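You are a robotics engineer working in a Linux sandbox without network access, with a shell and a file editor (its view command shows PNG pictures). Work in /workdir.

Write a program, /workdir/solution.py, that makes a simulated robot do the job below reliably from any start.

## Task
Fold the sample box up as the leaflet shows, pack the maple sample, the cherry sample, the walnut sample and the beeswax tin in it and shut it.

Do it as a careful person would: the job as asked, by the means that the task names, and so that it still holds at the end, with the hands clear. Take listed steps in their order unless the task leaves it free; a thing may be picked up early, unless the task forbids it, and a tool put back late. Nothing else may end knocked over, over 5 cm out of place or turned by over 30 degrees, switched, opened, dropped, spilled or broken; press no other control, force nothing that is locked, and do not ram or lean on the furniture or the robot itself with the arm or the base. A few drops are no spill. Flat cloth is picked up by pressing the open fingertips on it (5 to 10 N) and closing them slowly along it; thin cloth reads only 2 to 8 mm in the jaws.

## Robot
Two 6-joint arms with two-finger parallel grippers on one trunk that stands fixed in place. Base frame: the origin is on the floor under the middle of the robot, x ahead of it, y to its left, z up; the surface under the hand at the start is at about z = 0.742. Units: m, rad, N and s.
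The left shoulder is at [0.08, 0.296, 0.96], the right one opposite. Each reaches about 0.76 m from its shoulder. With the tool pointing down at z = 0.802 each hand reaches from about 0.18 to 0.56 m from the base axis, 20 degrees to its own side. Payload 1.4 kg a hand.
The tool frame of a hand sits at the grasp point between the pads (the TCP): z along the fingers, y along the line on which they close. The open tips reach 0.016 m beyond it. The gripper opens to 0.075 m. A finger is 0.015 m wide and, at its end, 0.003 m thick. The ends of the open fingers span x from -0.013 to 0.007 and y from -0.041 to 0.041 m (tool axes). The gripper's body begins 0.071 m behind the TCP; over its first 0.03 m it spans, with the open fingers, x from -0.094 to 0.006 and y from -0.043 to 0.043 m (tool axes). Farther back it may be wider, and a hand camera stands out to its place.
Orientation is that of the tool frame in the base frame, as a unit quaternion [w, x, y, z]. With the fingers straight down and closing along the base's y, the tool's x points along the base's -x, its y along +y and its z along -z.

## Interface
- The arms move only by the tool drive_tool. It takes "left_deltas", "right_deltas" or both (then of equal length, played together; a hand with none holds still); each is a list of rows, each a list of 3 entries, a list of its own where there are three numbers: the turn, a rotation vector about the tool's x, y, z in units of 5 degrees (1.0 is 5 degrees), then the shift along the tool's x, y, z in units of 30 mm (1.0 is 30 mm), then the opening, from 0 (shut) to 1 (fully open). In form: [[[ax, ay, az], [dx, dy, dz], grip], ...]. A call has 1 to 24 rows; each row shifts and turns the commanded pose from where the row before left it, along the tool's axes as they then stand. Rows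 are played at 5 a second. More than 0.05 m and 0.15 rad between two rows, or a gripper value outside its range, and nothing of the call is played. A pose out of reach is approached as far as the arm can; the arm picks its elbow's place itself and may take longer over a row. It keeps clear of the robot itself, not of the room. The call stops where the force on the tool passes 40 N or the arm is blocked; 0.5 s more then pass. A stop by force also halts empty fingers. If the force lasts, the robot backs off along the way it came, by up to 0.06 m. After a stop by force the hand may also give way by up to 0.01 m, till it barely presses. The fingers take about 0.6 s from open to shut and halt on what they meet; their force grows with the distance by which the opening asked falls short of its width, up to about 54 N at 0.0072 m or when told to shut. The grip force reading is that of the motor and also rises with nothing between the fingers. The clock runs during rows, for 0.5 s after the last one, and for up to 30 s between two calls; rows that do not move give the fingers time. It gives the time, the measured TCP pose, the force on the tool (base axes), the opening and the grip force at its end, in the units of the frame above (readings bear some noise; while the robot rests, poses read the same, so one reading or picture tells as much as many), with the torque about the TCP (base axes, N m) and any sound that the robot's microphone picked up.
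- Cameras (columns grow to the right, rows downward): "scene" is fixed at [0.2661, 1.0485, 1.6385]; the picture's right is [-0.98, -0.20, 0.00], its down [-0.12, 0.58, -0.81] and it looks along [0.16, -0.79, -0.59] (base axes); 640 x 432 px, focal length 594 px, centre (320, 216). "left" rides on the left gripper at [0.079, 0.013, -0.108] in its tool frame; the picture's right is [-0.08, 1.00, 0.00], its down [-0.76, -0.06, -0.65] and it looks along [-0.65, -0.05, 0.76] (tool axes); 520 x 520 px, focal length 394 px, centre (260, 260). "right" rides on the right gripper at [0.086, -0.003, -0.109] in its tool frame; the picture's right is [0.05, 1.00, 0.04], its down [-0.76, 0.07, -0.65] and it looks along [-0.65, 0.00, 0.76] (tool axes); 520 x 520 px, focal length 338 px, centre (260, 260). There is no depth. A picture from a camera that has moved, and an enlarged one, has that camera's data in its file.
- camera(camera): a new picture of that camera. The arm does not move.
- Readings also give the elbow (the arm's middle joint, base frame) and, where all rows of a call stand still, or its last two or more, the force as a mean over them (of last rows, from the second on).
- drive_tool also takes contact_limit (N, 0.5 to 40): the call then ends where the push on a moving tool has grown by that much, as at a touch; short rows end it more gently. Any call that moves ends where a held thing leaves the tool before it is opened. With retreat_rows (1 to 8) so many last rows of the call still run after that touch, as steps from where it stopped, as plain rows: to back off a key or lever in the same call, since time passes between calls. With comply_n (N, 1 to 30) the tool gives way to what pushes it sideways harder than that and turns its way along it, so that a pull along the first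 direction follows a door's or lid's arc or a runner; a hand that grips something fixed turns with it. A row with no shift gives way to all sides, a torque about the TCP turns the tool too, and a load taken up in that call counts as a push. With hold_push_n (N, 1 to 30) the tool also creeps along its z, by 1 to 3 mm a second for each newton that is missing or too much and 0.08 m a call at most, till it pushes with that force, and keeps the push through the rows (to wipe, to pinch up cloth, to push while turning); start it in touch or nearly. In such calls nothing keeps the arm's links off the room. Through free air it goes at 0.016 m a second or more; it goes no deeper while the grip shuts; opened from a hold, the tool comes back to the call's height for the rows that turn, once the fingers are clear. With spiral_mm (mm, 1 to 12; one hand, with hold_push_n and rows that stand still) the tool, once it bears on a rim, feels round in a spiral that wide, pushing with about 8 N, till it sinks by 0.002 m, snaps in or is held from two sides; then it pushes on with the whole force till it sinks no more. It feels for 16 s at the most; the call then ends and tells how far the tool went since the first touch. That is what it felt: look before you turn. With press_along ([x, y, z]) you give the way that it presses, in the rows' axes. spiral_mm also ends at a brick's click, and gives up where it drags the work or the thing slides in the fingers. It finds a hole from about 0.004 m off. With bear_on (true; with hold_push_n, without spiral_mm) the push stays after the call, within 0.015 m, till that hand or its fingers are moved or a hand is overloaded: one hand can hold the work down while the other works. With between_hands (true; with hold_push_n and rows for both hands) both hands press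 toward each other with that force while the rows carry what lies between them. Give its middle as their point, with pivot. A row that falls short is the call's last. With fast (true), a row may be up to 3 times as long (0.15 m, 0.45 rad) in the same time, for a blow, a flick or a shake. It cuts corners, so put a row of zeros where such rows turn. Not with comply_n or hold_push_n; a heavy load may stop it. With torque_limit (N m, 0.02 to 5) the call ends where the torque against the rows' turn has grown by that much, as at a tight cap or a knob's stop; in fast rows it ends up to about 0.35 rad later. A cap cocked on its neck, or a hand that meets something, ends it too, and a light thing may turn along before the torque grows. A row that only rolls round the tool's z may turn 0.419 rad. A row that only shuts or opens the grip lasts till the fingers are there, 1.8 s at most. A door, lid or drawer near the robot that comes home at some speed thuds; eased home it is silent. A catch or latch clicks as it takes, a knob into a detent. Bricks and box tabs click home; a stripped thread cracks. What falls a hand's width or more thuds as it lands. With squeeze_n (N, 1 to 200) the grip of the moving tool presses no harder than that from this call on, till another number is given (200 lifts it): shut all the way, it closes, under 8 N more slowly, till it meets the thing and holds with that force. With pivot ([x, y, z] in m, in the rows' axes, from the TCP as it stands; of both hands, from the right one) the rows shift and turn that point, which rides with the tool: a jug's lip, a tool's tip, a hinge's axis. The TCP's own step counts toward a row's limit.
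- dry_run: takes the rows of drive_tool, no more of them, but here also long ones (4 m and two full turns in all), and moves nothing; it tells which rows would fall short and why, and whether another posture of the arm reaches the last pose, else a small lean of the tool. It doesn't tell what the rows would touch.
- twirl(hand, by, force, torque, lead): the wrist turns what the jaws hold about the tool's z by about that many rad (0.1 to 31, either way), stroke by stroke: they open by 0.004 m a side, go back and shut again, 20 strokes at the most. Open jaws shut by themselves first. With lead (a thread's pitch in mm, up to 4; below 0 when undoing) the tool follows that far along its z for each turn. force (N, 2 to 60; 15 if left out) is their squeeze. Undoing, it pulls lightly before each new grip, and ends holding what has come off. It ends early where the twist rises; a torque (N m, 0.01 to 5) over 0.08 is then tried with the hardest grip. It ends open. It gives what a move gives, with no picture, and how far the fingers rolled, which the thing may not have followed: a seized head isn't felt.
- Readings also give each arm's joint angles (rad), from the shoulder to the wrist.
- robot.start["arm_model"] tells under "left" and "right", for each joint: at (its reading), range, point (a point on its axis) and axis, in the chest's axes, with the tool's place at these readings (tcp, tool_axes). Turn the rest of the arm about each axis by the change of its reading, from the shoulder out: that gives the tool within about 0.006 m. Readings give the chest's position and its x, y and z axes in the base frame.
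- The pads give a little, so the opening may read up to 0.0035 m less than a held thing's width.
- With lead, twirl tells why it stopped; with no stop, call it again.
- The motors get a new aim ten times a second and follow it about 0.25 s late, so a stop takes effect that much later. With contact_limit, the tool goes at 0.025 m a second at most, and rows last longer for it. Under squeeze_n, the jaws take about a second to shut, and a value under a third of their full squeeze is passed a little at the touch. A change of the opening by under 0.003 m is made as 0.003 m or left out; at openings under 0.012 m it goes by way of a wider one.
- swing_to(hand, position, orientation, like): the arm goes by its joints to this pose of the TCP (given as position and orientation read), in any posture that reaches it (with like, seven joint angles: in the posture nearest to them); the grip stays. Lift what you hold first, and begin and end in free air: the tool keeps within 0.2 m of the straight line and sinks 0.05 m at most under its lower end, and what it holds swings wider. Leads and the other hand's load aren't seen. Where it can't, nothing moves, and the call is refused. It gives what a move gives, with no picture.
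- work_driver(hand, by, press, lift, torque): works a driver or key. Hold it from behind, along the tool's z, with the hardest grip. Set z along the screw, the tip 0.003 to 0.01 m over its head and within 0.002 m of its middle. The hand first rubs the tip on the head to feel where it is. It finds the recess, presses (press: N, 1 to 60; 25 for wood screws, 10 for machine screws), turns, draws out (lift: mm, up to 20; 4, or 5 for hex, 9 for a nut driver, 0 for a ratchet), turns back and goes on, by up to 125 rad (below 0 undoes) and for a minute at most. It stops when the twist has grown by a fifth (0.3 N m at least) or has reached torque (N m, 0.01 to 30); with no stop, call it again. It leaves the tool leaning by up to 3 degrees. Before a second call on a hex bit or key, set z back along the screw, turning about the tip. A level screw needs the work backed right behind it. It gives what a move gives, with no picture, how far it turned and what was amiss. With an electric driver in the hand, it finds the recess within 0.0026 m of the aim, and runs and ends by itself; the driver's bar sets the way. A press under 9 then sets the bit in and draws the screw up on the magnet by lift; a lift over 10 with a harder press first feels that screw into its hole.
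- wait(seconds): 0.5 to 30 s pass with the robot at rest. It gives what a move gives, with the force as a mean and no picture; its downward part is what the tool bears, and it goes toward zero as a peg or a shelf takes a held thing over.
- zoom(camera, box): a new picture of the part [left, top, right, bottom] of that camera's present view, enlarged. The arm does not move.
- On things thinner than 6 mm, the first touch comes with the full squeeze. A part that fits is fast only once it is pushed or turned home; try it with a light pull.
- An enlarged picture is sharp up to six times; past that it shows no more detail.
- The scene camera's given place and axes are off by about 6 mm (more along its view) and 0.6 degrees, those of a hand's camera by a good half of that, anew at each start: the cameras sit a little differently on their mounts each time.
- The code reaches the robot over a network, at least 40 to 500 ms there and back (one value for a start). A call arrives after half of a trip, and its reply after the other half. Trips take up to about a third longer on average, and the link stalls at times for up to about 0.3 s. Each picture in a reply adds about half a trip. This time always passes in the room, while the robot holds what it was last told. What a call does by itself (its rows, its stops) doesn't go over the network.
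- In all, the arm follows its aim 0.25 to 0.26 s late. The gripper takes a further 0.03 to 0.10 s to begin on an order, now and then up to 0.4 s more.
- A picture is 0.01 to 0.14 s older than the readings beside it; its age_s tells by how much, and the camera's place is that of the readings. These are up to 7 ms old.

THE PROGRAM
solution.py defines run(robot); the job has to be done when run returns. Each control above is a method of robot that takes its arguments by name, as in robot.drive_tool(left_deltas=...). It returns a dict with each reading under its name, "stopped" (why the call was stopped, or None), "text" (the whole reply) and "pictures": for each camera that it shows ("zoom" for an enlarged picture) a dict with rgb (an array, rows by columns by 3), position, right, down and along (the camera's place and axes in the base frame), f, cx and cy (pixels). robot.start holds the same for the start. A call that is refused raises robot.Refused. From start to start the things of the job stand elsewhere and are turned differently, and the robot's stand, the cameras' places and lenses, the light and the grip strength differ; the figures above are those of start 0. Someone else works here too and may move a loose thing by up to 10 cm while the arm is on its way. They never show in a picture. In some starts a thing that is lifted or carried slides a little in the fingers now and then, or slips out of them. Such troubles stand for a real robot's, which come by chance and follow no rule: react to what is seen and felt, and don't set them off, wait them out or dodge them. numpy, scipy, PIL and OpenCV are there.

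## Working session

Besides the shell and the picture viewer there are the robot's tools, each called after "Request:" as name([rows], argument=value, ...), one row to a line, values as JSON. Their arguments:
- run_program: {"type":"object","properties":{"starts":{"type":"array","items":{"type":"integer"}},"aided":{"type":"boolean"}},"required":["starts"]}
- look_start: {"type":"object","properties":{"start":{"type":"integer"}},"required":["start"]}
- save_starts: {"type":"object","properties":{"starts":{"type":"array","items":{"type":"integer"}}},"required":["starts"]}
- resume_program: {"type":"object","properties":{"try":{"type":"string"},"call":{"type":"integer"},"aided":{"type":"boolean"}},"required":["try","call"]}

Start 0 reads:
clock: 0.0
left_position: [0.363, 0.2294, 0.9743]
left_orientation: [-0.001, -0.001, 1.0, 0.003]
left_force: [-0.5, -0.1, 0.3]
left_wrist_torque: [0.01, -0.03, 0.01]
left_finger_gap: 0.075
left_gripper_force: 0.0
left_joint angles: [0.204, 0.318, 0.0, 1.478, 1.347, 1.576, 0.206]
left_elbow: [0.1602, 0.2791, 1.211]
right_position: [0.3208, -0.0942, 0.9528]
right_orientation: [0.002, -0.002, 1.0, -0.003]
right_force: [0.3, -0.9, -0.2]
right_wrist_torque: [-0.02, -0.02, 0.0]
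right_finger_gap: 0.075
right_gripper_force: 0.2
right_joint angles: [0.597, 0.372, 0.0, 1.489, 1.281, 1.576, 0.592]
right_elbow: [0.1561, -0.2349, 1.2059]
chest position: [-0.0, -0.0001, 0.96]
chest axes: [[1.0, 0.0001, 0.0], [-0.0001, 1.0, 0.0], [0.0, 0.0, 1.0]]
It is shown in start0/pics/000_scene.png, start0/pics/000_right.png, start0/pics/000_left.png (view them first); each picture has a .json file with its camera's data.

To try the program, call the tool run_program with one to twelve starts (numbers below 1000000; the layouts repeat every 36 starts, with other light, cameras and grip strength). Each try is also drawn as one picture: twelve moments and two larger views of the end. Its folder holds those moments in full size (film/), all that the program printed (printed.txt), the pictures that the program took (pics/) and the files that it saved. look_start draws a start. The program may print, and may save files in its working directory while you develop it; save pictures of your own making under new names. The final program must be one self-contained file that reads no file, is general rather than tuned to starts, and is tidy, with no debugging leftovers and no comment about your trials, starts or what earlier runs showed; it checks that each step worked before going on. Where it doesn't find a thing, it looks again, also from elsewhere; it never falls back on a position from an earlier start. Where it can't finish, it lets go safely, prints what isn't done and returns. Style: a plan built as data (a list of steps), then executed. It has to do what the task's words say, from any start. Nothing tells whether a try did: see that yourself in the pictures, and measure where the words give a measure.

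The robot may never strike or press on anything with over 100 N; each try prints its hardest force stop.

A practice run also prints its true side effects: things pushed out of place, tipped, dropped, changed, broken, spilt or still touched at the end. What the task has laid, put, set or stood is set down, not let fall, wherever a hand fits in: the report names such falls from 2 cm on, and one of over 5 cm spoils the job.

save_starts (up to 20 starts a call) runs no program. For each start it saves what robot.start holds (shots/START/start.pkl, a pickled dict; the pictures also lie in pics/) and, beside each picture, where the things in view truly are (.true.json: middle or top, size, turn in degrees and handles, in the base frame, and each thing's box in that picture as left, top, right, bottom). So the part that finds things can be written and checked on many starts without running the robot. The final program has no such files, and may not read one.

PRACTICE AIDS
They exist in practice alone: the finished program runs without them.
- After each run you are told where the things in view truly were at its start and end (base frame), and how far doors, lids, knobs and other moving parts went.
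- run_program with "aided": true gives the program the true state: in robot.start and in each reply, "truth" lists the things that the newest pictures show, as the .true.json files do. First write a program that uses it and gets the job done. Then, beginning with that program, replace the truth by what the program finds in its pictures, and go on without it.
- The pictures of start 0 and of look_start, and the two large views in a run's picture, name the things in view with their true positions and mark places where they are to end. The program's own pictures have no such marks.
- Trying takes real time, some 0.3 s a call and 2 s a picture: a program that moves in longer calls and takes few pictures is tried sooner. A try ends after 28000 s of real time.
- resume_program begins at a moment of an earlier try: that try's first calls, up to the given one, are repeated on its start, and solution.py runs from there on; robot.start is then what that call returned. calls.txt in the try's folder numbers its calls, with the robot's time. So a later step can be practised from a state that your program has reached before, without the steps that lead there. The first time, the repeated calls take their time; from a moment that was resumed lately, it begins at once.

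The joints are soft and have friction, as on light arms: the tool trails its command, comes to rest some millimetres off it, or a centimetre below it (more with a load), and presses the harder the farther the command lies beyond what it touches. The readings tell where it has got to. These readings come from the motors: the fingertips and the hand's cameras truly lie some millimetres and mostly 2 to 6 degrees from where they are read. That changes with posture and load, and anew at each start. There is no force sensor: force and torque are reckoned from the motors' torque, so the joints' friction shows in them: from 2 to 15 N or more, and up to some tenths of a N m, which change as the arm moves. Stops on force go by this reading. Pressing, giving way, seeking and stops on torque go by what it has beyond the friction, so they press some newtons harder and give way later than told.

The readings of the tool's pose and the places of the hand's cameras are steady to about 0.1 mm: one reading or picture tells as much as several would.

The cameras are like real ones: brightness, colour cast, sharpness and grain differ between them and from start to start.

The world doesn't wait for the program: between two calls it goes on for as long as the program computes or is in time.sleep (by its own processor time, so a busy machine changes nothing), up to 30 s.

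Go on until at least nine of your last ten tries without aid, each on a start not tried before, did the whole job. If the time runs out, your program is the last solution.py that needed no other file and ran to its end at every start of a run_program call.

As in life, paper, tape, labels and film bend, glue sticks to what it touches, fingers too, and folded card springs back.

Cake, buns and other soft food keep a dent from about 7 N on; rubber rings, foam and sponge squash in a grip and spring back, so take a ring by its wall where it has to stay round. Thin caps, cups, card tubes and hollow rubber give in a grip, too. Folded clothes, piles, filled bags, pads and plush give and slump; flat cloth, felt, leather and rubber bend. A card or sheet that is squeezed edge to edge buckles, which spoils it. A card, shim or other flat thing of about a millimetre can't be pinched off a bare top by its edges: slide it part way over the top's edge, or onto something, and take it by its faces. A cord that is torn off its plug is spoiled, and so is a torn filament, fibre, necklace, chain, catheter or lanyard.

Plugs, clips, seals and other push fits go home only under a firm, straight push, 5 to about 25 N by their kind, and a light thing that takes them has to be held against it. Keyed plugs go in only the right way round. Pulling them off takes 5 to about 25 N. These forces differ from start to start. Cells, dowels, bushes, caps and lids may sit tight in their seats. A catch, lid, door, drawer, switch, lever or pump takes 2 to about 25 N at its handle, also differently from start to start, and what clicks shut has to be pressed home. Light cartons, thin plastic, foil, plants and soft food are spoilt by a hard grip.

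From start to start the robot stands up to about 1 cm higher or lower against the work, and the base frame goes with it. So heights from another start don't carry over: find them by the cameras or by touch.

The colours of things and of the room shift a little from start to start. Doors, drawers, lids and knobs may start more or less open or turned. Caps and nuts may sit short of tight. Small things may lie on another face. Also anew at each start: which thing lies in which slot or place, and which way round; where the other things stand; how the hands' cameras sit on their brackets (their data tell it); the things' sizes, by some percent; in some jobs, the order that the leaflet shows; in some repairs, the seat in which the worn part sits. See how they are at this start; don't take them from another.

```bash
cd /workdir; ls -laR . | head -50; cat start0/pics/*.json; nproc; free -g
```

```text
.:
total 16
drwxr-xr-x  4 agent agent 4096 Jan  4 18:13 .
drwxr-xr-x 22 root  root  4096 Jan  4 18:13 ..
drwxr-xr-x  2 agent agent 4096 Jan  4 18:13 pics
drwxr-xr-x  3 agent agent 4096 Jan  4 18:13 start0

./pics:
total 8
drwxr-xr-x 2 agent agent 4096 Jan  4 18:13 .
drwxr-xr-x 4 agent agent 4096 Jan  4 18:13 ..

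./start0:
total 12
drwxr-xr-x 3 agent agent 4096 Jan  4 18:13 .
drwxr-xr-x 4 agent agent 4096 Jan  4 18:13 ..
drwxr-xr-x 2 agent agent 4096 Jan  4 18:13 pics

./start0/pics:
total 1152
drwxr-xr-x 2 agent agent   4096 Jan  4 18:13 .
drwxr-xr-x 3 agent agent   4096 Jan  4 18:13 ..
-rw-r--r-- 1 agent agent    197 Jan  1  1970 000_left.json
-rw-r--r-- 1 agent agent 395980 Jan  1  1970 000_left.png
-rw-r--r-- 1 agent agent    201 Jan  1  1970 000_right.json
-rw-r--r-- 1 agent agent 336195 Jan  1  1970 000_right.png
-rw-r--r-- 1 agent agent    197 Jan  1  1970 000_scene.json
-rw-r--r-- 1 agent agent 418541 Jan  1  1970 000_scene.png
{"position": [0.2836, 0.2415, 1.0833], "right": [0.0785, 0.9969, 0.0117], "down": [0.761, -0.0676, 0.6452], "along": [0.644, -0.0417, -0.7638], "f": 394.3, "cx": 260.0, "cy": 260.0, "age_s": 0.025}{"position": [0.2355, -0.0973, 1.0619], "right": [-0.0501, 0.9975, -0.0491], "down": [0.7541, 0.0701, 0.6531], "along": [0.6549, -0.0043, -0.7557], "f": 338.5, "cx": 260.0, "cy": 260.0, "age_s": 0.016}{"position": [0.2661, 1.0485, 1.6385], "right": [-0.9796, -0.201, 0.0], "down": [-0.118, 0.5753, -0.8094], "along": [0.1627, -0.7929, -0.5873], "f": 593.5, "cx": 320.0, "cy": 216.0, "age_s": 0.054}2
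               total        used        free      shared  buff/cache   available
Mem:               3           0           3           0           0           3
Swap:              0           0           0
```

View /workdir/start0/pics/000_scene.png

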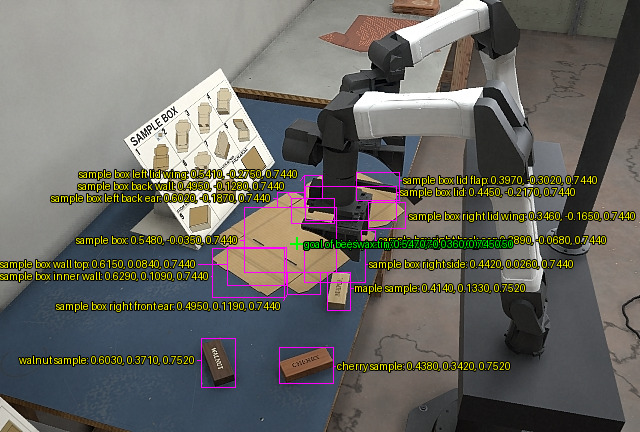

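View /workdir/start0/pics/000_right.png

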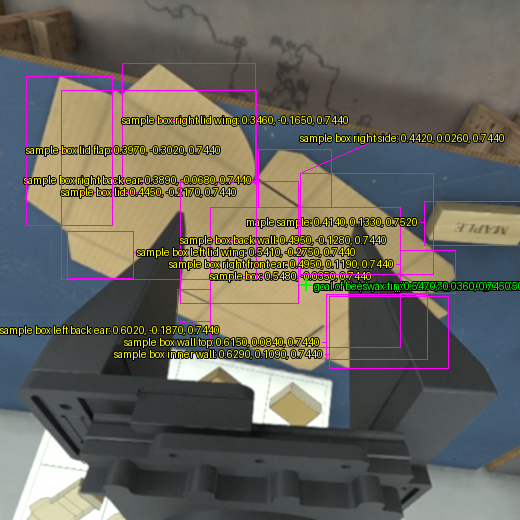

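View /workdir/start0/pics/000_left.png

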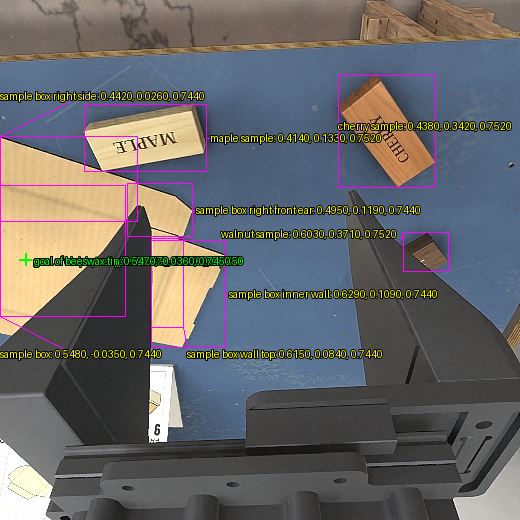

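Request:
save_starts(starts=[0,1,2,3,4,5,6,7,8,9,10,11,12,13,14,15,16,17,18,19])

```text
shots/0: start.pkl, pics/000_scene.true.json, pics/000_right.true.json, pics/000_left.true.json
shots/1: start.pkl, pics/000_scene.true.json, pics/000_right.true.json, pics/000_left.true.json
shots/2: start.pkl, pics/000_scene.true.json, pics/000_right.true.json, pics/000_left.true.json
shots/3: start.pkl, pics/000_scene.true.json, pics/000_right.true.json, pics/000_left.true.json
shots/4: start.pkl, pics/000_scene.true.json, pics/000_right.true.json, pics/000_left.true.json
shots/5: start.pkl, pics/000_scene.true.json, pics/000_right.true.json, pics/000_left.true.json
shots/6: start.pkl, pics/000_scene.true.json, pics/000_right.true.json, pics/000_left.true.json
shots/7: start.pkl, pics/000_scene.true.json, pics/000_right.true.json, pics/000_left.true.json
shots/8: start.pkl, pics/000_scene.true.json, pics/000_right.true.json, pics/000_left.true.json
shots/9: start.pkl, pics/000_scene.true.json, pics/000_right.true.json, pics/000_left.true.json
shots/10: start.pkl, pics/000_scene.true.json, pics/000_right.true.json, pics/000_left.true.json
shots/11: start.pkl, pics/000_scene.true.json, pics/000_right.true.json, pics/000_left.true.json
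shots/12: start.pkl, pics/000_scene.true.json, pics/000_right.true.json, pics/000_left.true.json
shots/13: start.pkl, pics/000_scene.true.json, pics/000_right.true.json, pics/000_left.true.json
shots/14: start.pkl, pics/000_scene.true.json, pics/000_right.true.json, pics/000_left.true.json
shots/15: start.pkl, pics/000_scene.true.json, pics/000_right.true.json, pics/000_left.true.json
shots/16: start.pkl, pics/000_scene.true.json, pics/000_right.true.json, pics/000_left.true.json
shots/17: start.pkl, pics/000_scene.true.json, pics/000_right.true.json, pics/000_left.true.json
shots/18: start.pkl, pics/000_scene.true.json, pics/000_right.true.json, pics/000_left.true.json
shots/19: start.pkl, pics/000_scene.true.json, pics/000_right.true.json, pics/000_left.true.json
```

Request:
save_starts(starts=[20,21,22,23,24,25,26,27,28,29,30,31,32,33,34,35])

```text
shots/20: start.pkl, pics/000_scene.true.json, pics/000_right.true.json, pics/000_left.true.json
shots/21: start.pkl, pics/000_scene.true.json, pics/000_right.true.json, pics/000_left.true.json
shots/22: start.pkl, pics/000_scene.true.json, pics/000_right.true.json, pics/000_left.true.json
shots/23: start.pkl, pics/000_scene.true.json, pics/000_right.true.json, pics/000_left.true.json
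shots/24: start.pkl, pics/000_scene.true.json, pics/000_right.true.json, pics/000_left.true.json
shots/25: start.pkl, pics/000_scene.true.json, pics/000_right.true.json, pics/000_left.true.json
shots/26: start.pkl, pics/000_scene.true.json, pics/000_right.true.json, pics/000_left.true.json
shots/27: start.pkl, pics/000_scene.true.json, pics/000_right.true.json, pics/000_left.true.json
shots/28: start.pkl, pics/000_scene.true.json, pics/000_right.true.json, pics/000_left.true.json
shots/29: start.pkl, pics/000_scene.true.json, pics/000_right.true.json, pics/000_left.true.json
shots/30: start.pkl, pics/000_scene.true.json, pics/000_right.true.json, pics/000_left.true.json
shots/31: start.pkl, pics/000_scene.true.json, pics/000_right.true.json, pics/000_left.true.json
shots/32: start.pkl, pics/000_scene.true.json, pics/000_right.true.json, pics/000_left.true.json
shots/33: start.pkl, pics/000_scene.true.json, pics/000_right.true.json, pics/000_left.true.json
shots/34: start.pkl, pics/000_scene.true.json, pics/000_right.true.json, pics/000_left.true.json
shots/35: start.pkl, pics/000_scene.true.json, pics/000_right.true.json, pics/000_left.true.json
```

```bash
cd /workdir; ls shots/0 shots/0/pics; cat shots/0/pics/000_scene.true.json; echo; python3 -c "
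import pickle
d=pickle.load(open('shots/0/start.pkl','rb'))
for k,v in d.items():
    if k!='pictures': print(k,':',v)
for k,v in d['pictures'].items(): print(k,{a:b for a,b in v.items() if a!='rgb'})
"; python3 -V; pip list 2>/dev/null
```

```text
shots/0:
pics
start.pkl

shots/0/pics:
000_left.json
000_left.png
000_left.true.json
000_right.json
000_right.png
000_right.true.json
000_scene.json
000_scene.png
000_scene.true.json
{"time_s": 0.0, "things": [{"name": "sample box", "centre": [0.548, -0.035, 0.744], "size": [0.193, 0.163, 0.003], "yaw": 151.0, "tilt": 0, "foot_top_z": [0.742, 0.745], "box": [244, 207, 336, 272]}, {"name": "maple sample", "centre": [0.414, 0.133, 0.752], "size": [0.095, 0.038, 0.019], "yaw": -87.0, "tilt": 0, "foot_top_z": [0.742, 0.761], "box": [327, 272, 350, 310]}, {"name": "sample box inside", "top": [0.547, -0.036, 0.745], "size": [0.166, 0.126], "yaw": 151.0}, {"name": "cherry sample", "centre": [0.438, 0.342, 0.752], "size": [0.095, 0.038, 0.019], "yaw": -145.0, "tilt": 0, "foot_top_z": [0.742, 0.761], "box": [279, 347, 333, 383]}, {"name": "walnut sample", "centre": [0.603, 0.371, 0.752], "size": [0.095, 0.038, 0.019], "yaw": 125.0, "tilt": 0, "foot_top_z": [0.742, 0.761], "box": [201, 338, 235, 387]}, {"name": "sample box right lid wing", "centre": [0.346, -0.165, 0.744], "handles": [[0.327, -0.168, 0.744]], "moves": "turns", "axis": [0.49, 0.87, 0.0], "pivot": [0.365, -0.172, 0.744], "now": 0.0, "shut_open": [90.0, 0.0], "box": [368, 202, 405, 228]}, {"name": "sample box right back ear", "centre": [0.389, -0.068, 0.744], "handles": [[0.382, -0.089, 0.744]], "moves": "turns", "axis": [-0.87, 0.49, 0.0], "pivot": [0.403, -0.042, 0.744], "now": 0.0, "shut_open": [90.0, 0.0], "box": [361, 230, 375, 247]}, {"name": "sample box right side",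 "centre": [0.442, 0.026, 0.744], "moves": "turns", "axis": [0.49, 0.87, 0.0], "pivot": [0.464, 0.013, 0.744], "now": 0.0, "shut_open": [90.0, 0.0], "box": [304, 246, 365, 282]}, {"name": "sample box lid", "centre": [0.445, -0.217, 0.744], "moves": "turns", "axis": [-0.87, 0.49, 0.0], "pivot": [0.483, -0.15, 0.744], "now": 0.0, "shut_open": [90.0, 0.0], "box": [305, 186, 396, 220]}, {"name": "sample box back wall", "centre": [0.495, -0.128, 0.744], "moves": "turns", "axis": [-0.87, 0.49, 0.0], "pivot": [0.508, -0.106, 0.744], "now": -0.0, "shut_open": [90.0, 0.0], "box": [291, 198, 334, 223]}, {"name": "sample box right front ear", "centre": [0.495, 0.119, 0.744], "handles": [[0.509, 0.137, 0.744]], "moves": "turns", "axis": [0.87, -0.49, 0.0], "pivot": [0.48, 0.094, 0.744], "now": -0.0, "shut_open": [90.0, 0.0], "box": [287, 272, 320, 294]}, {"name": "sample box lid flap", "centre": [0.397, -0.302, 0.744], "handles": [[0.39, -0.314, 0.744]], "moves": "turns", "axis": [-0.87, 0.49, 0.0], "pivot": [0.408, -0.283, 0.744], "now": 0.0, "shut_open": [90.0, 0.0], "box": [356, 172, 399, 200]}, {"name": "sample box left lid wing", "centre": [0.541, -0.275, 0.744], "handles": [[0.548, -0.292, 0.744]], "moves": "turns", "axis": [-0.49, -0.87, 0.0], "pivot": [0.525, -0.262, 0.744], "now": 0.0, "shut_open": [90.0, 0.0], "box": [304, 175, 322, 198]}, {"name": "sample box left back ear", "centre": [0.602, -0.187, 0.744], "handles": [[0.582, -0.202, 0.744]], "moves": "turns", "axis": [-0.87, 0.49, 0.0], "pivot": [0.616, -0.163, 0.744], "now": 0.0, "shut_open": [90.0, 0.0], "box": [277, 192, 304, 207]}, {"name": "sample box wall top", "centre": [0.615, 0.084, 0.744], "moves": "turns", "axis": [0.87, -0.49, 0.0], "pivot": [0.613, 0.081, 0.744], "now": -0.0, "shut_open": [90.0, 0.0], "box":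 [227, 247, 286, 285]}, {"name": "sample box inner wall", "centre": [0.629, 0.109, 0.744], "handles": [[0.637, 0.124, 0.744]], "moves": "turns", "axis": [0.87, -0.49, 0.0], "pivot": [0.616, 0.087, 0.744], "now": -0.0, "shut_open": [90.0, 0.0], "box": [212, 248, 284, 297]}]}
stopped : None
text : clock: 0.0
left_position: [0.363, 0.2294, 0.9743]
left_orientation: [-0.001, -0.001, 1.0, 0.003]
left_force: [-0.5, -0.1, 0.3]
left_wrist_torque: [0.01, -0.03, 0.01]
left_finger_gap: 0.075
left_gripper_force: 0.0
left_joint angles: [0.204, 0.318, 0.0, 1.478, 1.347, 1.576, 0.206]
left_elbow: [0.1602, 0.2791, 1.211]
right_position: [0.3208, -0.0942, 0.9528]
right_orientation: [0.002, -0.002, 1.0, -0.003]
right_force: [0.3, -0.9, -0.2]
right_wrist_torque: [-0.02, -0.02, 0.0]
right_finger_gap: 0.075
right_gripper_force: 0.2
right_joint angles: [0.597, 0.372, 0.0, 1.489, 1.281, 1.576, 0.592]
right_elbow: [0.1561, -0.2349, 1.2059]
chest position: [-0.0, -0.0001, 0.96]
chest axes: [[1.0, 0.0001, 0.0], [-0.0001, 1.0, 0.0], [0.0, 0.0, 1.0]]
clock : 0.0
left_position : [0.363, 0.2294, 0.9743]
left_orientation : [-0.001, -0.001, 1.0, 0.003]
left_force : [-0.5, -0.1, 0.3]
left_wrist_torque : [0.01, -0.03, 0.01]
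left_finger_gap : 0.075
left_gripper_force : 0.0
left_joint angles : [0.204, 0.318, 0.0, 1.478, 1.347, 1.576, 0.206]
left_elbow : [0.1602, 0.2791, 1.211]
right_position : [0.3208, -0.0942, 0.9528]
right_orientation : [0.002, -0.002, 1.0, -0.003]
right_force : [0.3, -0.9, -0.2]
right_wrist_torque : [-0.02, -0.02, 0.0]
right_finger_gap : 0.075
right_gripper_force : 0.2
right_joint angles : [0.597, 0.372, 0.0, 1.489, 1.281, 1.576, 0.592]
right_elbow : [0.1561, -0.2349, 1.2059]
chest position : [-0.0, -0.0001, 0.96]
chest axes : [[1.0, 0.0001, 0.0], [-0.0001, 1.0, 0.0], [0.0, 0.0, 1.0]]
arm_model : {'left': {'at': [0.20368, 0.31695, 0.0, 1.47882, 1.34809, 1.57673, 0.20595], 'range': [[-2.58309, 3.01942], [-1.53589, 2.05949], [0.0, 0.0], [0.03491, 3.05433], [-1.53589, 1.53589], [0.03491, 3.10669], [-2.05949, 2.05949]], 'point': [[0.06, 0.3, -0.0409], [0.0796, 0.2959, 0.0], [0.0796, 0.2959, 0.0], [0.1602, 0.2793, 0.2508], [0.4072, 0.2283, 0.2547], [0.4457, 0.2204, 0.1806], [0.407, 0.2286, 0.1454]], 'axis': [[0.0, 0.0, -1.0], [0.2022, 0.9793, 0.0], [0.0, 0.0, 0.0], [0.2022, 0.9793, 0.0], [0.2022, 0.9793, 0.0], [0.9793, -0.2022, -0.0024], [0.0011, -0.0063, 1.0]], 'slides': [False, False, False, False, False, False, False], 'tcp': [0.3628, 0.2293, 0.0144], 'tool_axes': [[-1.0, -0.0023, 0.0011], [-0.0023, 1.0, 0.0063], [-0.0011, 0.0063, -1.0]]}, 'right': {'at': [0.59655, 0.37228, 0.0, 1.48929, 1.2802, 1.57656, 0.59254], 'range': [[-2.58309, 3.01942], [-1.53589, 2.05949], [0.0, 0.0], [0.03491, 3.05433], [-1.53589, 1.53589], [0.03491, 3.10669], [-2.05949, 2.05949]], 'point': [[0.06, -0.3, -0.0409], [0.0765, -0.2887, 0.0], [0.0765, -0.2887, 0.0], [0.156, -0.2348, 0.2459], [0.3643, -0.0933, 0.2332], [0.397, -0.0711, 0.1592], [0.3645, -0.0935, 0.1239]], 'axis': [[0.0, 0.0, 1.0], [-0.5619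, 0.8272, 0.0], [0.0, 0.0, 0.0], [-0.5619, 0.8272, 0.0], [-0.5619, 0.8272, 0.0], [-0.8272, -0.5619, 0.0001], [0.0031, -0.0048, -1.0]], 'slides': [False, False, False, False, False, False, False], 'tcp': [0.3209, -0.0943, -0.0073], 'tool_axes': [[-1.0, -0.0041, -0.0031], [-0.0041, 1.0, -0.0048], [0.0031, -0.0048, -1.0]]}}
scene {'position': array([0.2661, 1.0485, 1.6385]), 'right': array([-0.9796, -0.201 ,  0.    ]), 'down': array([-0.118 ,  0.5753, -0.8094]), 'along': array([ 0.1627, -0.7929, -0.5873]), 'f': 593.5, 'cx': 320.0, 'cy': 216.0, 'age_s': 0.054}
right {'position': array([ 0.2355, -0.0973,  1.0619]), 'right': array([-0.0501,  0.9975, -0.0491]), 'down': array([0.7541, 0.0701, 0.6531]), 'along': array([ 0.6549, -0.0043, -0.7557]), 'f': 338.5, 'cx': 260.0, 'cy': 260.0, 'age_s': 0.016}
left {'position': array([0.2836, 0.2415, 1.0833]), 'right': array([0.0785, 0.9969, 0.0117]), 'down': array([ 0.761 , -0.0676,  0.6452]), 'along': array([ 0.644 , -0.0417, -0.7638]), 'f': 394.3, 'cx': 260.0, 'cy': 260.0, 'age_s': 0.025}
Python 3.13.15
```

```bash
cd /workdir; cat > /tmp/a.py <<'E'
import json,pickle,numpy as np
from PIL import Image
for s in range(36):
    T={}
    for c in ['scene','left','right']:
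        for t in json.load(open(f'shots/{s}/pics/000_{c}.true.json'))['things']:
            T[t['name']]=t
    d=pickle.load(open(f'shots/{s}/start.pkl','rb'))
    b=T.get('sample box')
    print(s,b['centre'],b['size'],b['yaw'],T['sample box inside']['size'],'|',[ (n[:3],T[n]['centre'][:2],T[n].get('yaw')) for n in ['maple sample','cherry sample','walnut sample','beeswax tin'] if n in T])
    print('    ',d['pictures']['scene']['position'], d['left_position'],d['right_position'],[n for n in T if not n.startswith('sample box') and n not in ['maple sample','cherry sample','walnut sample','beeswax tin']])
ims=[pickle.load(open(f'shots/{s}/start.pkl','rb'))['pictures']['scene']['rgb'] for s in range(36)]
for k in range(3):
    Image.fromarray(np.vstack([np.hstack(ims[k*12+r*3:k*12+r*3+3]) for r in range(4)])).save(f'/tmp/m{k}.png')
E
python3 /tmp/a.py; python3 -c "import mujoco" ; python3 -c "import matplotlib"; python3 -c "import cv2,scipy,numpy;print(cv2.__version__,scipy.__version__,numpy.__version__)"
```

```text
0 [0.548, -0.035, 0.744] [0.193, 0.163, 0.003] 151.0 [0.166, 0.126] | [('map', [0.414, 0.133], -87.0), ('che', [0.438, 0.342], -145.0), ('wal', [0.603, 0.371], 125.0)]
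     [0.2661 1.0485 1.6385] [0.363, 0.2294, 0.9743] [0.3208, -0.0942, 0.9528] []
1 [0.441, 0.011, 0.735] [0.193, 0.163, 0.003] 159.0 [0.166, 0.126] | [('map', [0.341, 0.362], -137.0), ('che', [0.42, 0.3], -104.0), ('wal', [0.519, 0.299], 38.0), ('bee', [0.442, -0.401], 145.0)]
     [-0.0262 -1.1137  2.1101] [0.3182, 0.233, 0.989] [0.3651, -0.4695, 0.9406] []
2 [0.441, -0.019, 0.737] [0.193, 0.163, 0.003] -159.0 [0.166, 0.126] | [('map', [0.522, 0.287], 90.0), ('che', [0.386, 0.282], -52.0), ('wal', [0.685, 0.321], 93.0), ('bee', [0.312, -0.243], -84.0)]
     [ 0.2345 -0.721   1.4661] [0.3185, 0.2317, 0.9723] [0.268, -0.0413, 0.967] []
3 [0.487, -0.193, 0.746] [0.193, 0.163, 0.003] 19.0 [0.166, 0.126] | [('map', [0.481, 0.333], 123.0), ('che', [0.578, 0.221], -177.0), ('wal', [0.741, 0.145], -32.0), ('bee', [0.567, -0.548], 15.0)]
     [-0.2238  0.9349  2.1585] [0.28, 0.4406, 1.0082] [0.3008, -0.5548, 0.9567] []
4 [0.48, -0.012, 0.737] [0.193, 0.163, 0.003] -163.0 [0.166, 0.126] | [('map', [0.266, 0.165], -84.0), ('che', [0.3, 0.355], -38.0), ('wal', [0.53, 0.218], 156.0), ('bee', [0.499, -0.493], -29.0)]
     [ 0.2406 -0.8554  1.4511] [0.2985, 0.1518, 1.0214] [0.3632, -0.1532, 0.9466] []
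5 [0.446, -0.059, 0.743] [0.193, 0.163, 0.003] -162.0 [0.166, 0.126] | [('map', [0.537, 0.29], 162.0), ('che', [0.323, 0.176], 9.0), ('wal', [0.424, 0.234], 70.0), ('bee', [0.262, -0.392], 32.0)]
     [-0.014  -1.0085  1.7459] [0.3404, 0.1994, 0.9535] [0.3594, -0.1631, 0.9524] []
6 [0.48, 0.038, 0.739] [0.193, 0.163, 0.003] -165.0 [0.166, 0.126] | [('map', [0.328, 0.299], 33.0), ('che', [0.502, 0.32], -165.0), ('wal', [0.244, 0.216], 86.0), ('bee', [0.456, -0.401], 87.0)]
     [ 0.1187 -0.6977  1.4039] [0.3538, 0.2255, 0.9478] [0.267, -0.0535, 0.9489] []
7 [0.484, 0.225, 0.734] [0.193, 0.163, 0.003] 144.0 [0.166, 0.126] | [('map', [0.347, 0.43], -136.0), ('che', [0.612, 0.532], -171.0), ('wal', [0.709, 0.421], 30.0), ('bee', [0.542, -0.229], -176.0)]
     [ 0.0154 -0.4924  1.8965] [0.2975, 0.4109, 1.0103] [0.27, 0.0386, 0.9424] []
8 [0.418, -0.047, 0.739] [0.193, 0.163, 0.003] 19.0 [0.166, 0.126] | [('map', [0.675, 0.319], -23.0), ('che', [0.384, 0.386], -160.0), ('wal', [0.517, 0.43], -91.0)]
     [0.318  0.7217 1.5483] [0.3178, 0.2327, 1.0039] [0.3214, -0.0866, 0.9492] []
9 [0.469, 0.008, 0.748] [0.193, 0.163, 0.003] 172.0 [0.166, 0.126] | [('map', [0.337, 0.336], -100.0), ('che', [0.575, 0.427], 56.0), ('wal', [0.643, 0.282], 99.0), ('bee', [0.491, -0.358], -74.0)]
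     [ 0.4106 -0.7544  1.4837] [0.3284, 0.217, 0.9565] [0.293, -0.4128, 0.953] []
10 [0.428, -0.24, 0.737] [0.193, 0.163, 0.003] -13.0 [0.166, 0.126] | [('map', [0.432, 0.352], 124.0), ('che', [0.62, 0.118], -46.0), ('bee', [0.551, -0.453], -85.0)]
     [0.3374 0.6591 1.5975] [0.3628, 0.4755, 0.9483] [0.319, -0.2322, 0.9734] []
11 [0.358, 0.007, 0.744] [0.193, 0.163, 0.003] 160.0 [0.166, 0.126] | [('map', [0.379, 0.332], 29.0), ('che', [0.527, 0.405], 75.0), ('wal', [0.606, 0.216], 156.0), ('bee', [0.282, -0.451], -85.0)]
     [-0.4499 -1.2395  1.8918] [0.2767, 0.5742, 0.9538] [0.2702, -0.0467, 0.953] []
12 [0.47, 0.077, 0.736] [0.193, 0.163, 0.003] -169.0 [0.166, 0.126] | [('map', [0.347, 0.424], 20.0), ('che', [0.718, 0.369], -112.0), ('wal', [0.46, 0.465], 63.0), ('bee', [0.41, -0.308], -160.0)]
     [-0.0846  1.3047  1.9615] [0.3037, 0.2463, 0.9837] [0.2711, -0.0353, 0.9912] []
13 [0.386, 0.07, 0.74] [0.193, 0.163, 0.003] -169.0 [0.166, 0.126] | [('map', [0.331, 0.426], 90.0), ('che', [0.544, 0.328], 69.0), ('wal', [0.403, 0.304], -4.0), ('bee', [0.62, -0.409], 121.0)]
     [-0.2363  0.9747  1.5443] [0.2915, 0.2601, 1.0003] [0.2694, -0.0475, 0.9959] []
14 [0.443, 0.086, 0.743] [0.193, 0.163, 0.003] -164.0 [0.166, 0.126] | [('map', [0.542, 0.391], 59.0), ('che', [0.366, 0.423], -144.0), ('wal', [0.352, 0.339], 4.0), ('bee', [0.428, -0.436], -60.0)]
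     [ 0.2877 -0.6679  1.6358] [0.2461, 0.5973, 0.9544] [0.271, -0.0339, 0.9519] []
15 [0.42, 0.067, 0.733] [0.193, 0.163, 0.003] 148.0 [0.166, 0.126] | [('map', [0.449, 0.434], 117.0), ('che', [0.53, 0.338], 9.0), ('wal', [0.325, 0.309], 75.0), ('bee', [0.599, -0.237], 158.0)]
     [ 0.2021 -0.5596  1.5006] [0.3403, 0.3421, 0.9711] [0.2702, -0.0035, 0.9416] []
16 [0.481, 0.138, 0.735] [0.193, 0.163, 0.003] -178.0 [0.166, 0.126] | [('map', [0.426, 0.392], 46.0), ('che', [0.644, 0.463], -7.0), ('wal', [0.652, 0.347], 13.0), ('bee', [0.624, -0.23], 156.0)]
     [ 0.1264 -0.6457  1.8092] [0.3496, 0.3633, 0.9435] [0.2716, -0.0289, 0.9696] []
17 [0.458, -0.133, 0.741] [0.193, 0.163, 0.003] 12.0 [0.166, 0.126] | [('map', [0.596, 0.245], -57.0), ('che', [0.674, 0.186], -142.0), ('wal', [0.528, 0.397], -63.0), ('bee', [0.412, -0.528], 179.0)]
     [0.1408 0.5133 1.6723] [0.2598, 0.4645, 0.9817] [0.3105, -0.1209, 0.9508] []
18 [0.407, 0.1, 0.745] [0.193, 0.163, 0.003] -147.0 [0.166, 0.126] | [('map', [0.515, 0.292], -167.0), ('che', [0.32, 0.338], 100.0), ('wal', [0.672, 0.201], 6.0), ('bee', [0.388, -0.319], 109.0)]
     [0.1584 1.083  1.6268] [0.3369, 0.2107, 0.9543] [0.2721, -0.02, 0.9538] []
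19 [0.365, -0.087, 0.733] [0.193, 0.163, 0.003] 173.0 [0.166, 0.126] | [('map', [0.531, 0.121], 163.0), ('che', [0.289, 0.231], 69.0), ('wal', [0.573, 0.2], -39.0), ('bee', [0.364, -0.462], -58.0)]
     [ 0.0318 -0.7787  1.3773] [0.272, 0.4496, 1.0032] [0.3036, -0.1373, 0.9969] []
20 [0.436, 0.103, 0.744] [0.193, 0.163, 0.003] 167.0 [0.166, 0.126] | [('map', [0.342, 0.42], -141.0), ('che', [0.625, 0.38], -87.0), ('wal', [0.497, 0.425], 114.0), ('bee', [0.486, -0.268], -101.0)]
     [-0.1449 -0.8994  2.0848] [0.3076, 0.3059, 0.9563] [0.2724, -0.0068, 0.9538] []
21 [0.48, 0.195, 0.746] [0.193, 0.163, 0.003] -175.0 [0.166, 0.126] | [('map', [0.559, 0.418], -20.0), ('che', [0.301, 0.494], -129.0), ('wal', [0.452, 0.469], -36.0), ('bee', [0.574, -0.281], -168.0)]
     [ 0.3011 -0.54    1.5959] [0.318, 0.4255, 0.9556] [0.2698, 0.0148, 0.9541] []
22 [0.416, -0.013, 0.746] [0.193, 0.163, 0.003] 171.0 [0.166, 0.126] | [('map', [0.688, 0.142], -80.0), ('che', [0.434, 0.31], 58.0), ('wal', [0.451, 0.216], 180.0), ('bee', [0.439, -0.433], -97.0)]
     [-0.067  -0.9865  1.5803] [0.35, 0.1753, 0.9567] [0.3181, -0.1021, 0.9561] []
23 [0.413, 0.062, 0.742] [0.193, 0.163, 0.003] -172.0 [0.166, 0.126] | [('map', [0.621, 0.225], 70.0), ('che', [0.506, 0.387], -74.0), ('wal', [0.402, 0.336], -149.0), ('bee', [0.541, -0.367], -25.0)]
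     [ 0.3459 -0.7251  1.4512] [0.3547, 0.2696, 0.9509] [0.2681, -0.0558, 0.9516] []
24 [0.335, 0.054, 0.741] [0.193, 0.163, 0.003] -165.0 [0.166, 0.126] | [('map', [0.348, 0.4], -75.0), ('che', [0.576, 0.198], 0.0), ('wal', [0.496, 0.39], 169.0), ('bee', [0.428, -0.366], -86.0)]
     [ 0.3393 -0.7539  1.4147] [0.3258, 0.2257, 0.9914] [0.2728, -0.0096, 0.9493] []
25 [0.422, 0.059, 0.75] [0.193, 0.163, 0.003] 162.0 [0.166, 0.126] | [('map', [0.408, 0.451], -149.0), ('che', [0.647, 0.241], 13.0), ('wal', [0.574, 0.362], -89.0), ('bee', [0.413, -0.355], 143.0)]
     [ 0.1845 -0.5777  1.5422] [0.3151, 0.2369, 0.959] [0.2693, -0.0465, 0.9587] []
26 [0.355, 0.128, 0.748] [0.193, 0.163, 0.003] 156.0 [0.166, 0.126] | [('map', [0.309, 0.48], -41.0), ('che', [0.435, 0.434], 92.0), ('wal', [0.317, 0.358], -170.0), ('bee', [0.33, -0.442], -40.0)]
     [-0.1146 -0.9605  2.3236] [0.278, 0.2783, 0.9938] [0.2716, 0.0244, 0.9564] []
27 [0.387, 0.259, 0.739] [0.193, 0.163, 0.003] -176.0 [0.166, 0.126] | [('map', [0.623, 0.387], 94.0), ('che', [0.602, 0.555], 133.0), ('wal', [0.368, 0.584], 52.0), ('bee', [0.432, -0.102], -141.0)]
     [-0.9143  1.3665  2.1917] [0.2943, 0.3699, 0.95] [0.2698, 0.0014, 0.9482] []
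28 [0.515, 0.024, 0.734] [0.193, 0.163, 0.003] 142.0 [0.166, 0.126] | [('map', [0.423, 0.442], 81.0), ('che', [0.329, 0.464], -65.0), ('wal', [0.643, 0.328], 125.0), ('bee', [0.458, -0.464], -175.0)]
     [0.2964 0.7823 1.59  ] [0.3346, 0.2092, 0.9436] [0.2943, -0.41, 0.9717] []
29 [0.495, -0.092, 0.736] [0.193, 0.163, 0.003] -13.0 [0.166, 0.126] | [('map', [0.571, 0.311], -71.0), ('che', [0.433, 0.415], 123.0), ('wal', [0.365, 0.304], -88.0), ('bee', [0.556, -0.431], 58.0)]
     [0.2986 0.7632 1.5615] [0.2461, 0.4826, 0.9753] [0.3457, -0.4974, 0.9432] []
30 [0.374, 0.158, 0.737] [0.193, 0.163, 0.003] 160.0 [0.166, 0.126] | [('map', [0.435, 0.499], 114.0), ('che', [0.571, 0.445], 175.0), ('wal', [0.31, 0.452], 98.0), ('bee', [0.566, -0.253], 55.0)]
     [ 0.2208 -0.66    1.3467] [0.2602, 0.3665, 1.0191] [0.2709, 0.0341, 0.9456] []
31 [0.47, -0.13, 0.744] [0.193, 0.163, 0.003] 155.0 [0.166, 0.126] | [('map', [0.389, 0.223], -100.0), ('che', [0.593, 0.186], -101.0), ('wal', [0.41, 0.391], 161.0), ('bee', [0.525, -0.53], 91.0)]
     [0.3107 0.7981 1.4213] [0.2615, 0.4617, 0.9966] [0.3125, -0.1211, 0.9544] []
32 [0.388, -0.053, 0.745] [0.193, 0.163, 0.003] 6.0 [0.166, 0.126] | [('map', [0.513, 0.242], 101.0), ('che', [0.239, 0.339], 90.0), ('wal', [0.359, 0.412], 167.0), ('bee', [0.584, -0.23], -117.0)]
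     [-0.245   0.5041  1.9317] [0.3362, 0.2082, 0.9554] [0.3658, -0.4628, 0.953] []
33 [0.4, 0.123, 0.741] [0.193, 0.163, 0.003] -161.0 [0.166, 0.126] | [('map', [0.44, 0.413], -64.0), ('che', [0.283, 0.439], -177.0), ('wal', [0.528, 0.575], -13.0), ('bee', [0.436, -0.27], -29.0)]
     [ 0.0595 -0.4383  1.6763] [0.2844, 0.3091, 0.9503] [0.3147, -0.3518, 0.9462] []
34 [0.446, 0.095, 0.741] [0.193, 0.163, 0.003] 166.0 [0.166, 0.126] | [('map', [0.382, 0.389], -22.0), ('che', [0.536, 0.406], 105.0), ('wal', [0.666, 0.391], -163.0), ('bee', [0.503, -0.456], 104.0)]
     [ 0.5131 -1.2545  1.5777] [0.2051, 0.5098, 1.0289] [0.2717, -0.0108, 0.9488] []
35 [0.337, 0.087, 0.736] [0.193, 0.163, 0.003] -172.0 [0.166, 0.126] | [('map', [0.287, 0.439], -153.0), ('che', [0.457, 0.302], -100.0), ('wal', [0.297, 0.558], -160.0), ('bee', [0.492, -0.332], -86.0)]
     [ 0.2229 -0.1413  1.8242] [0.2753, 0.3518, 0.9697] [0.2729, -0.0061, 0.9454] []
4.12.0 1.16.1 2.3.5Traceback (most recent call last):
  File "<string>", line 1, in <module>
    import matplotlib
ModuleNotFoundError: No module named 'matplotlib'
```

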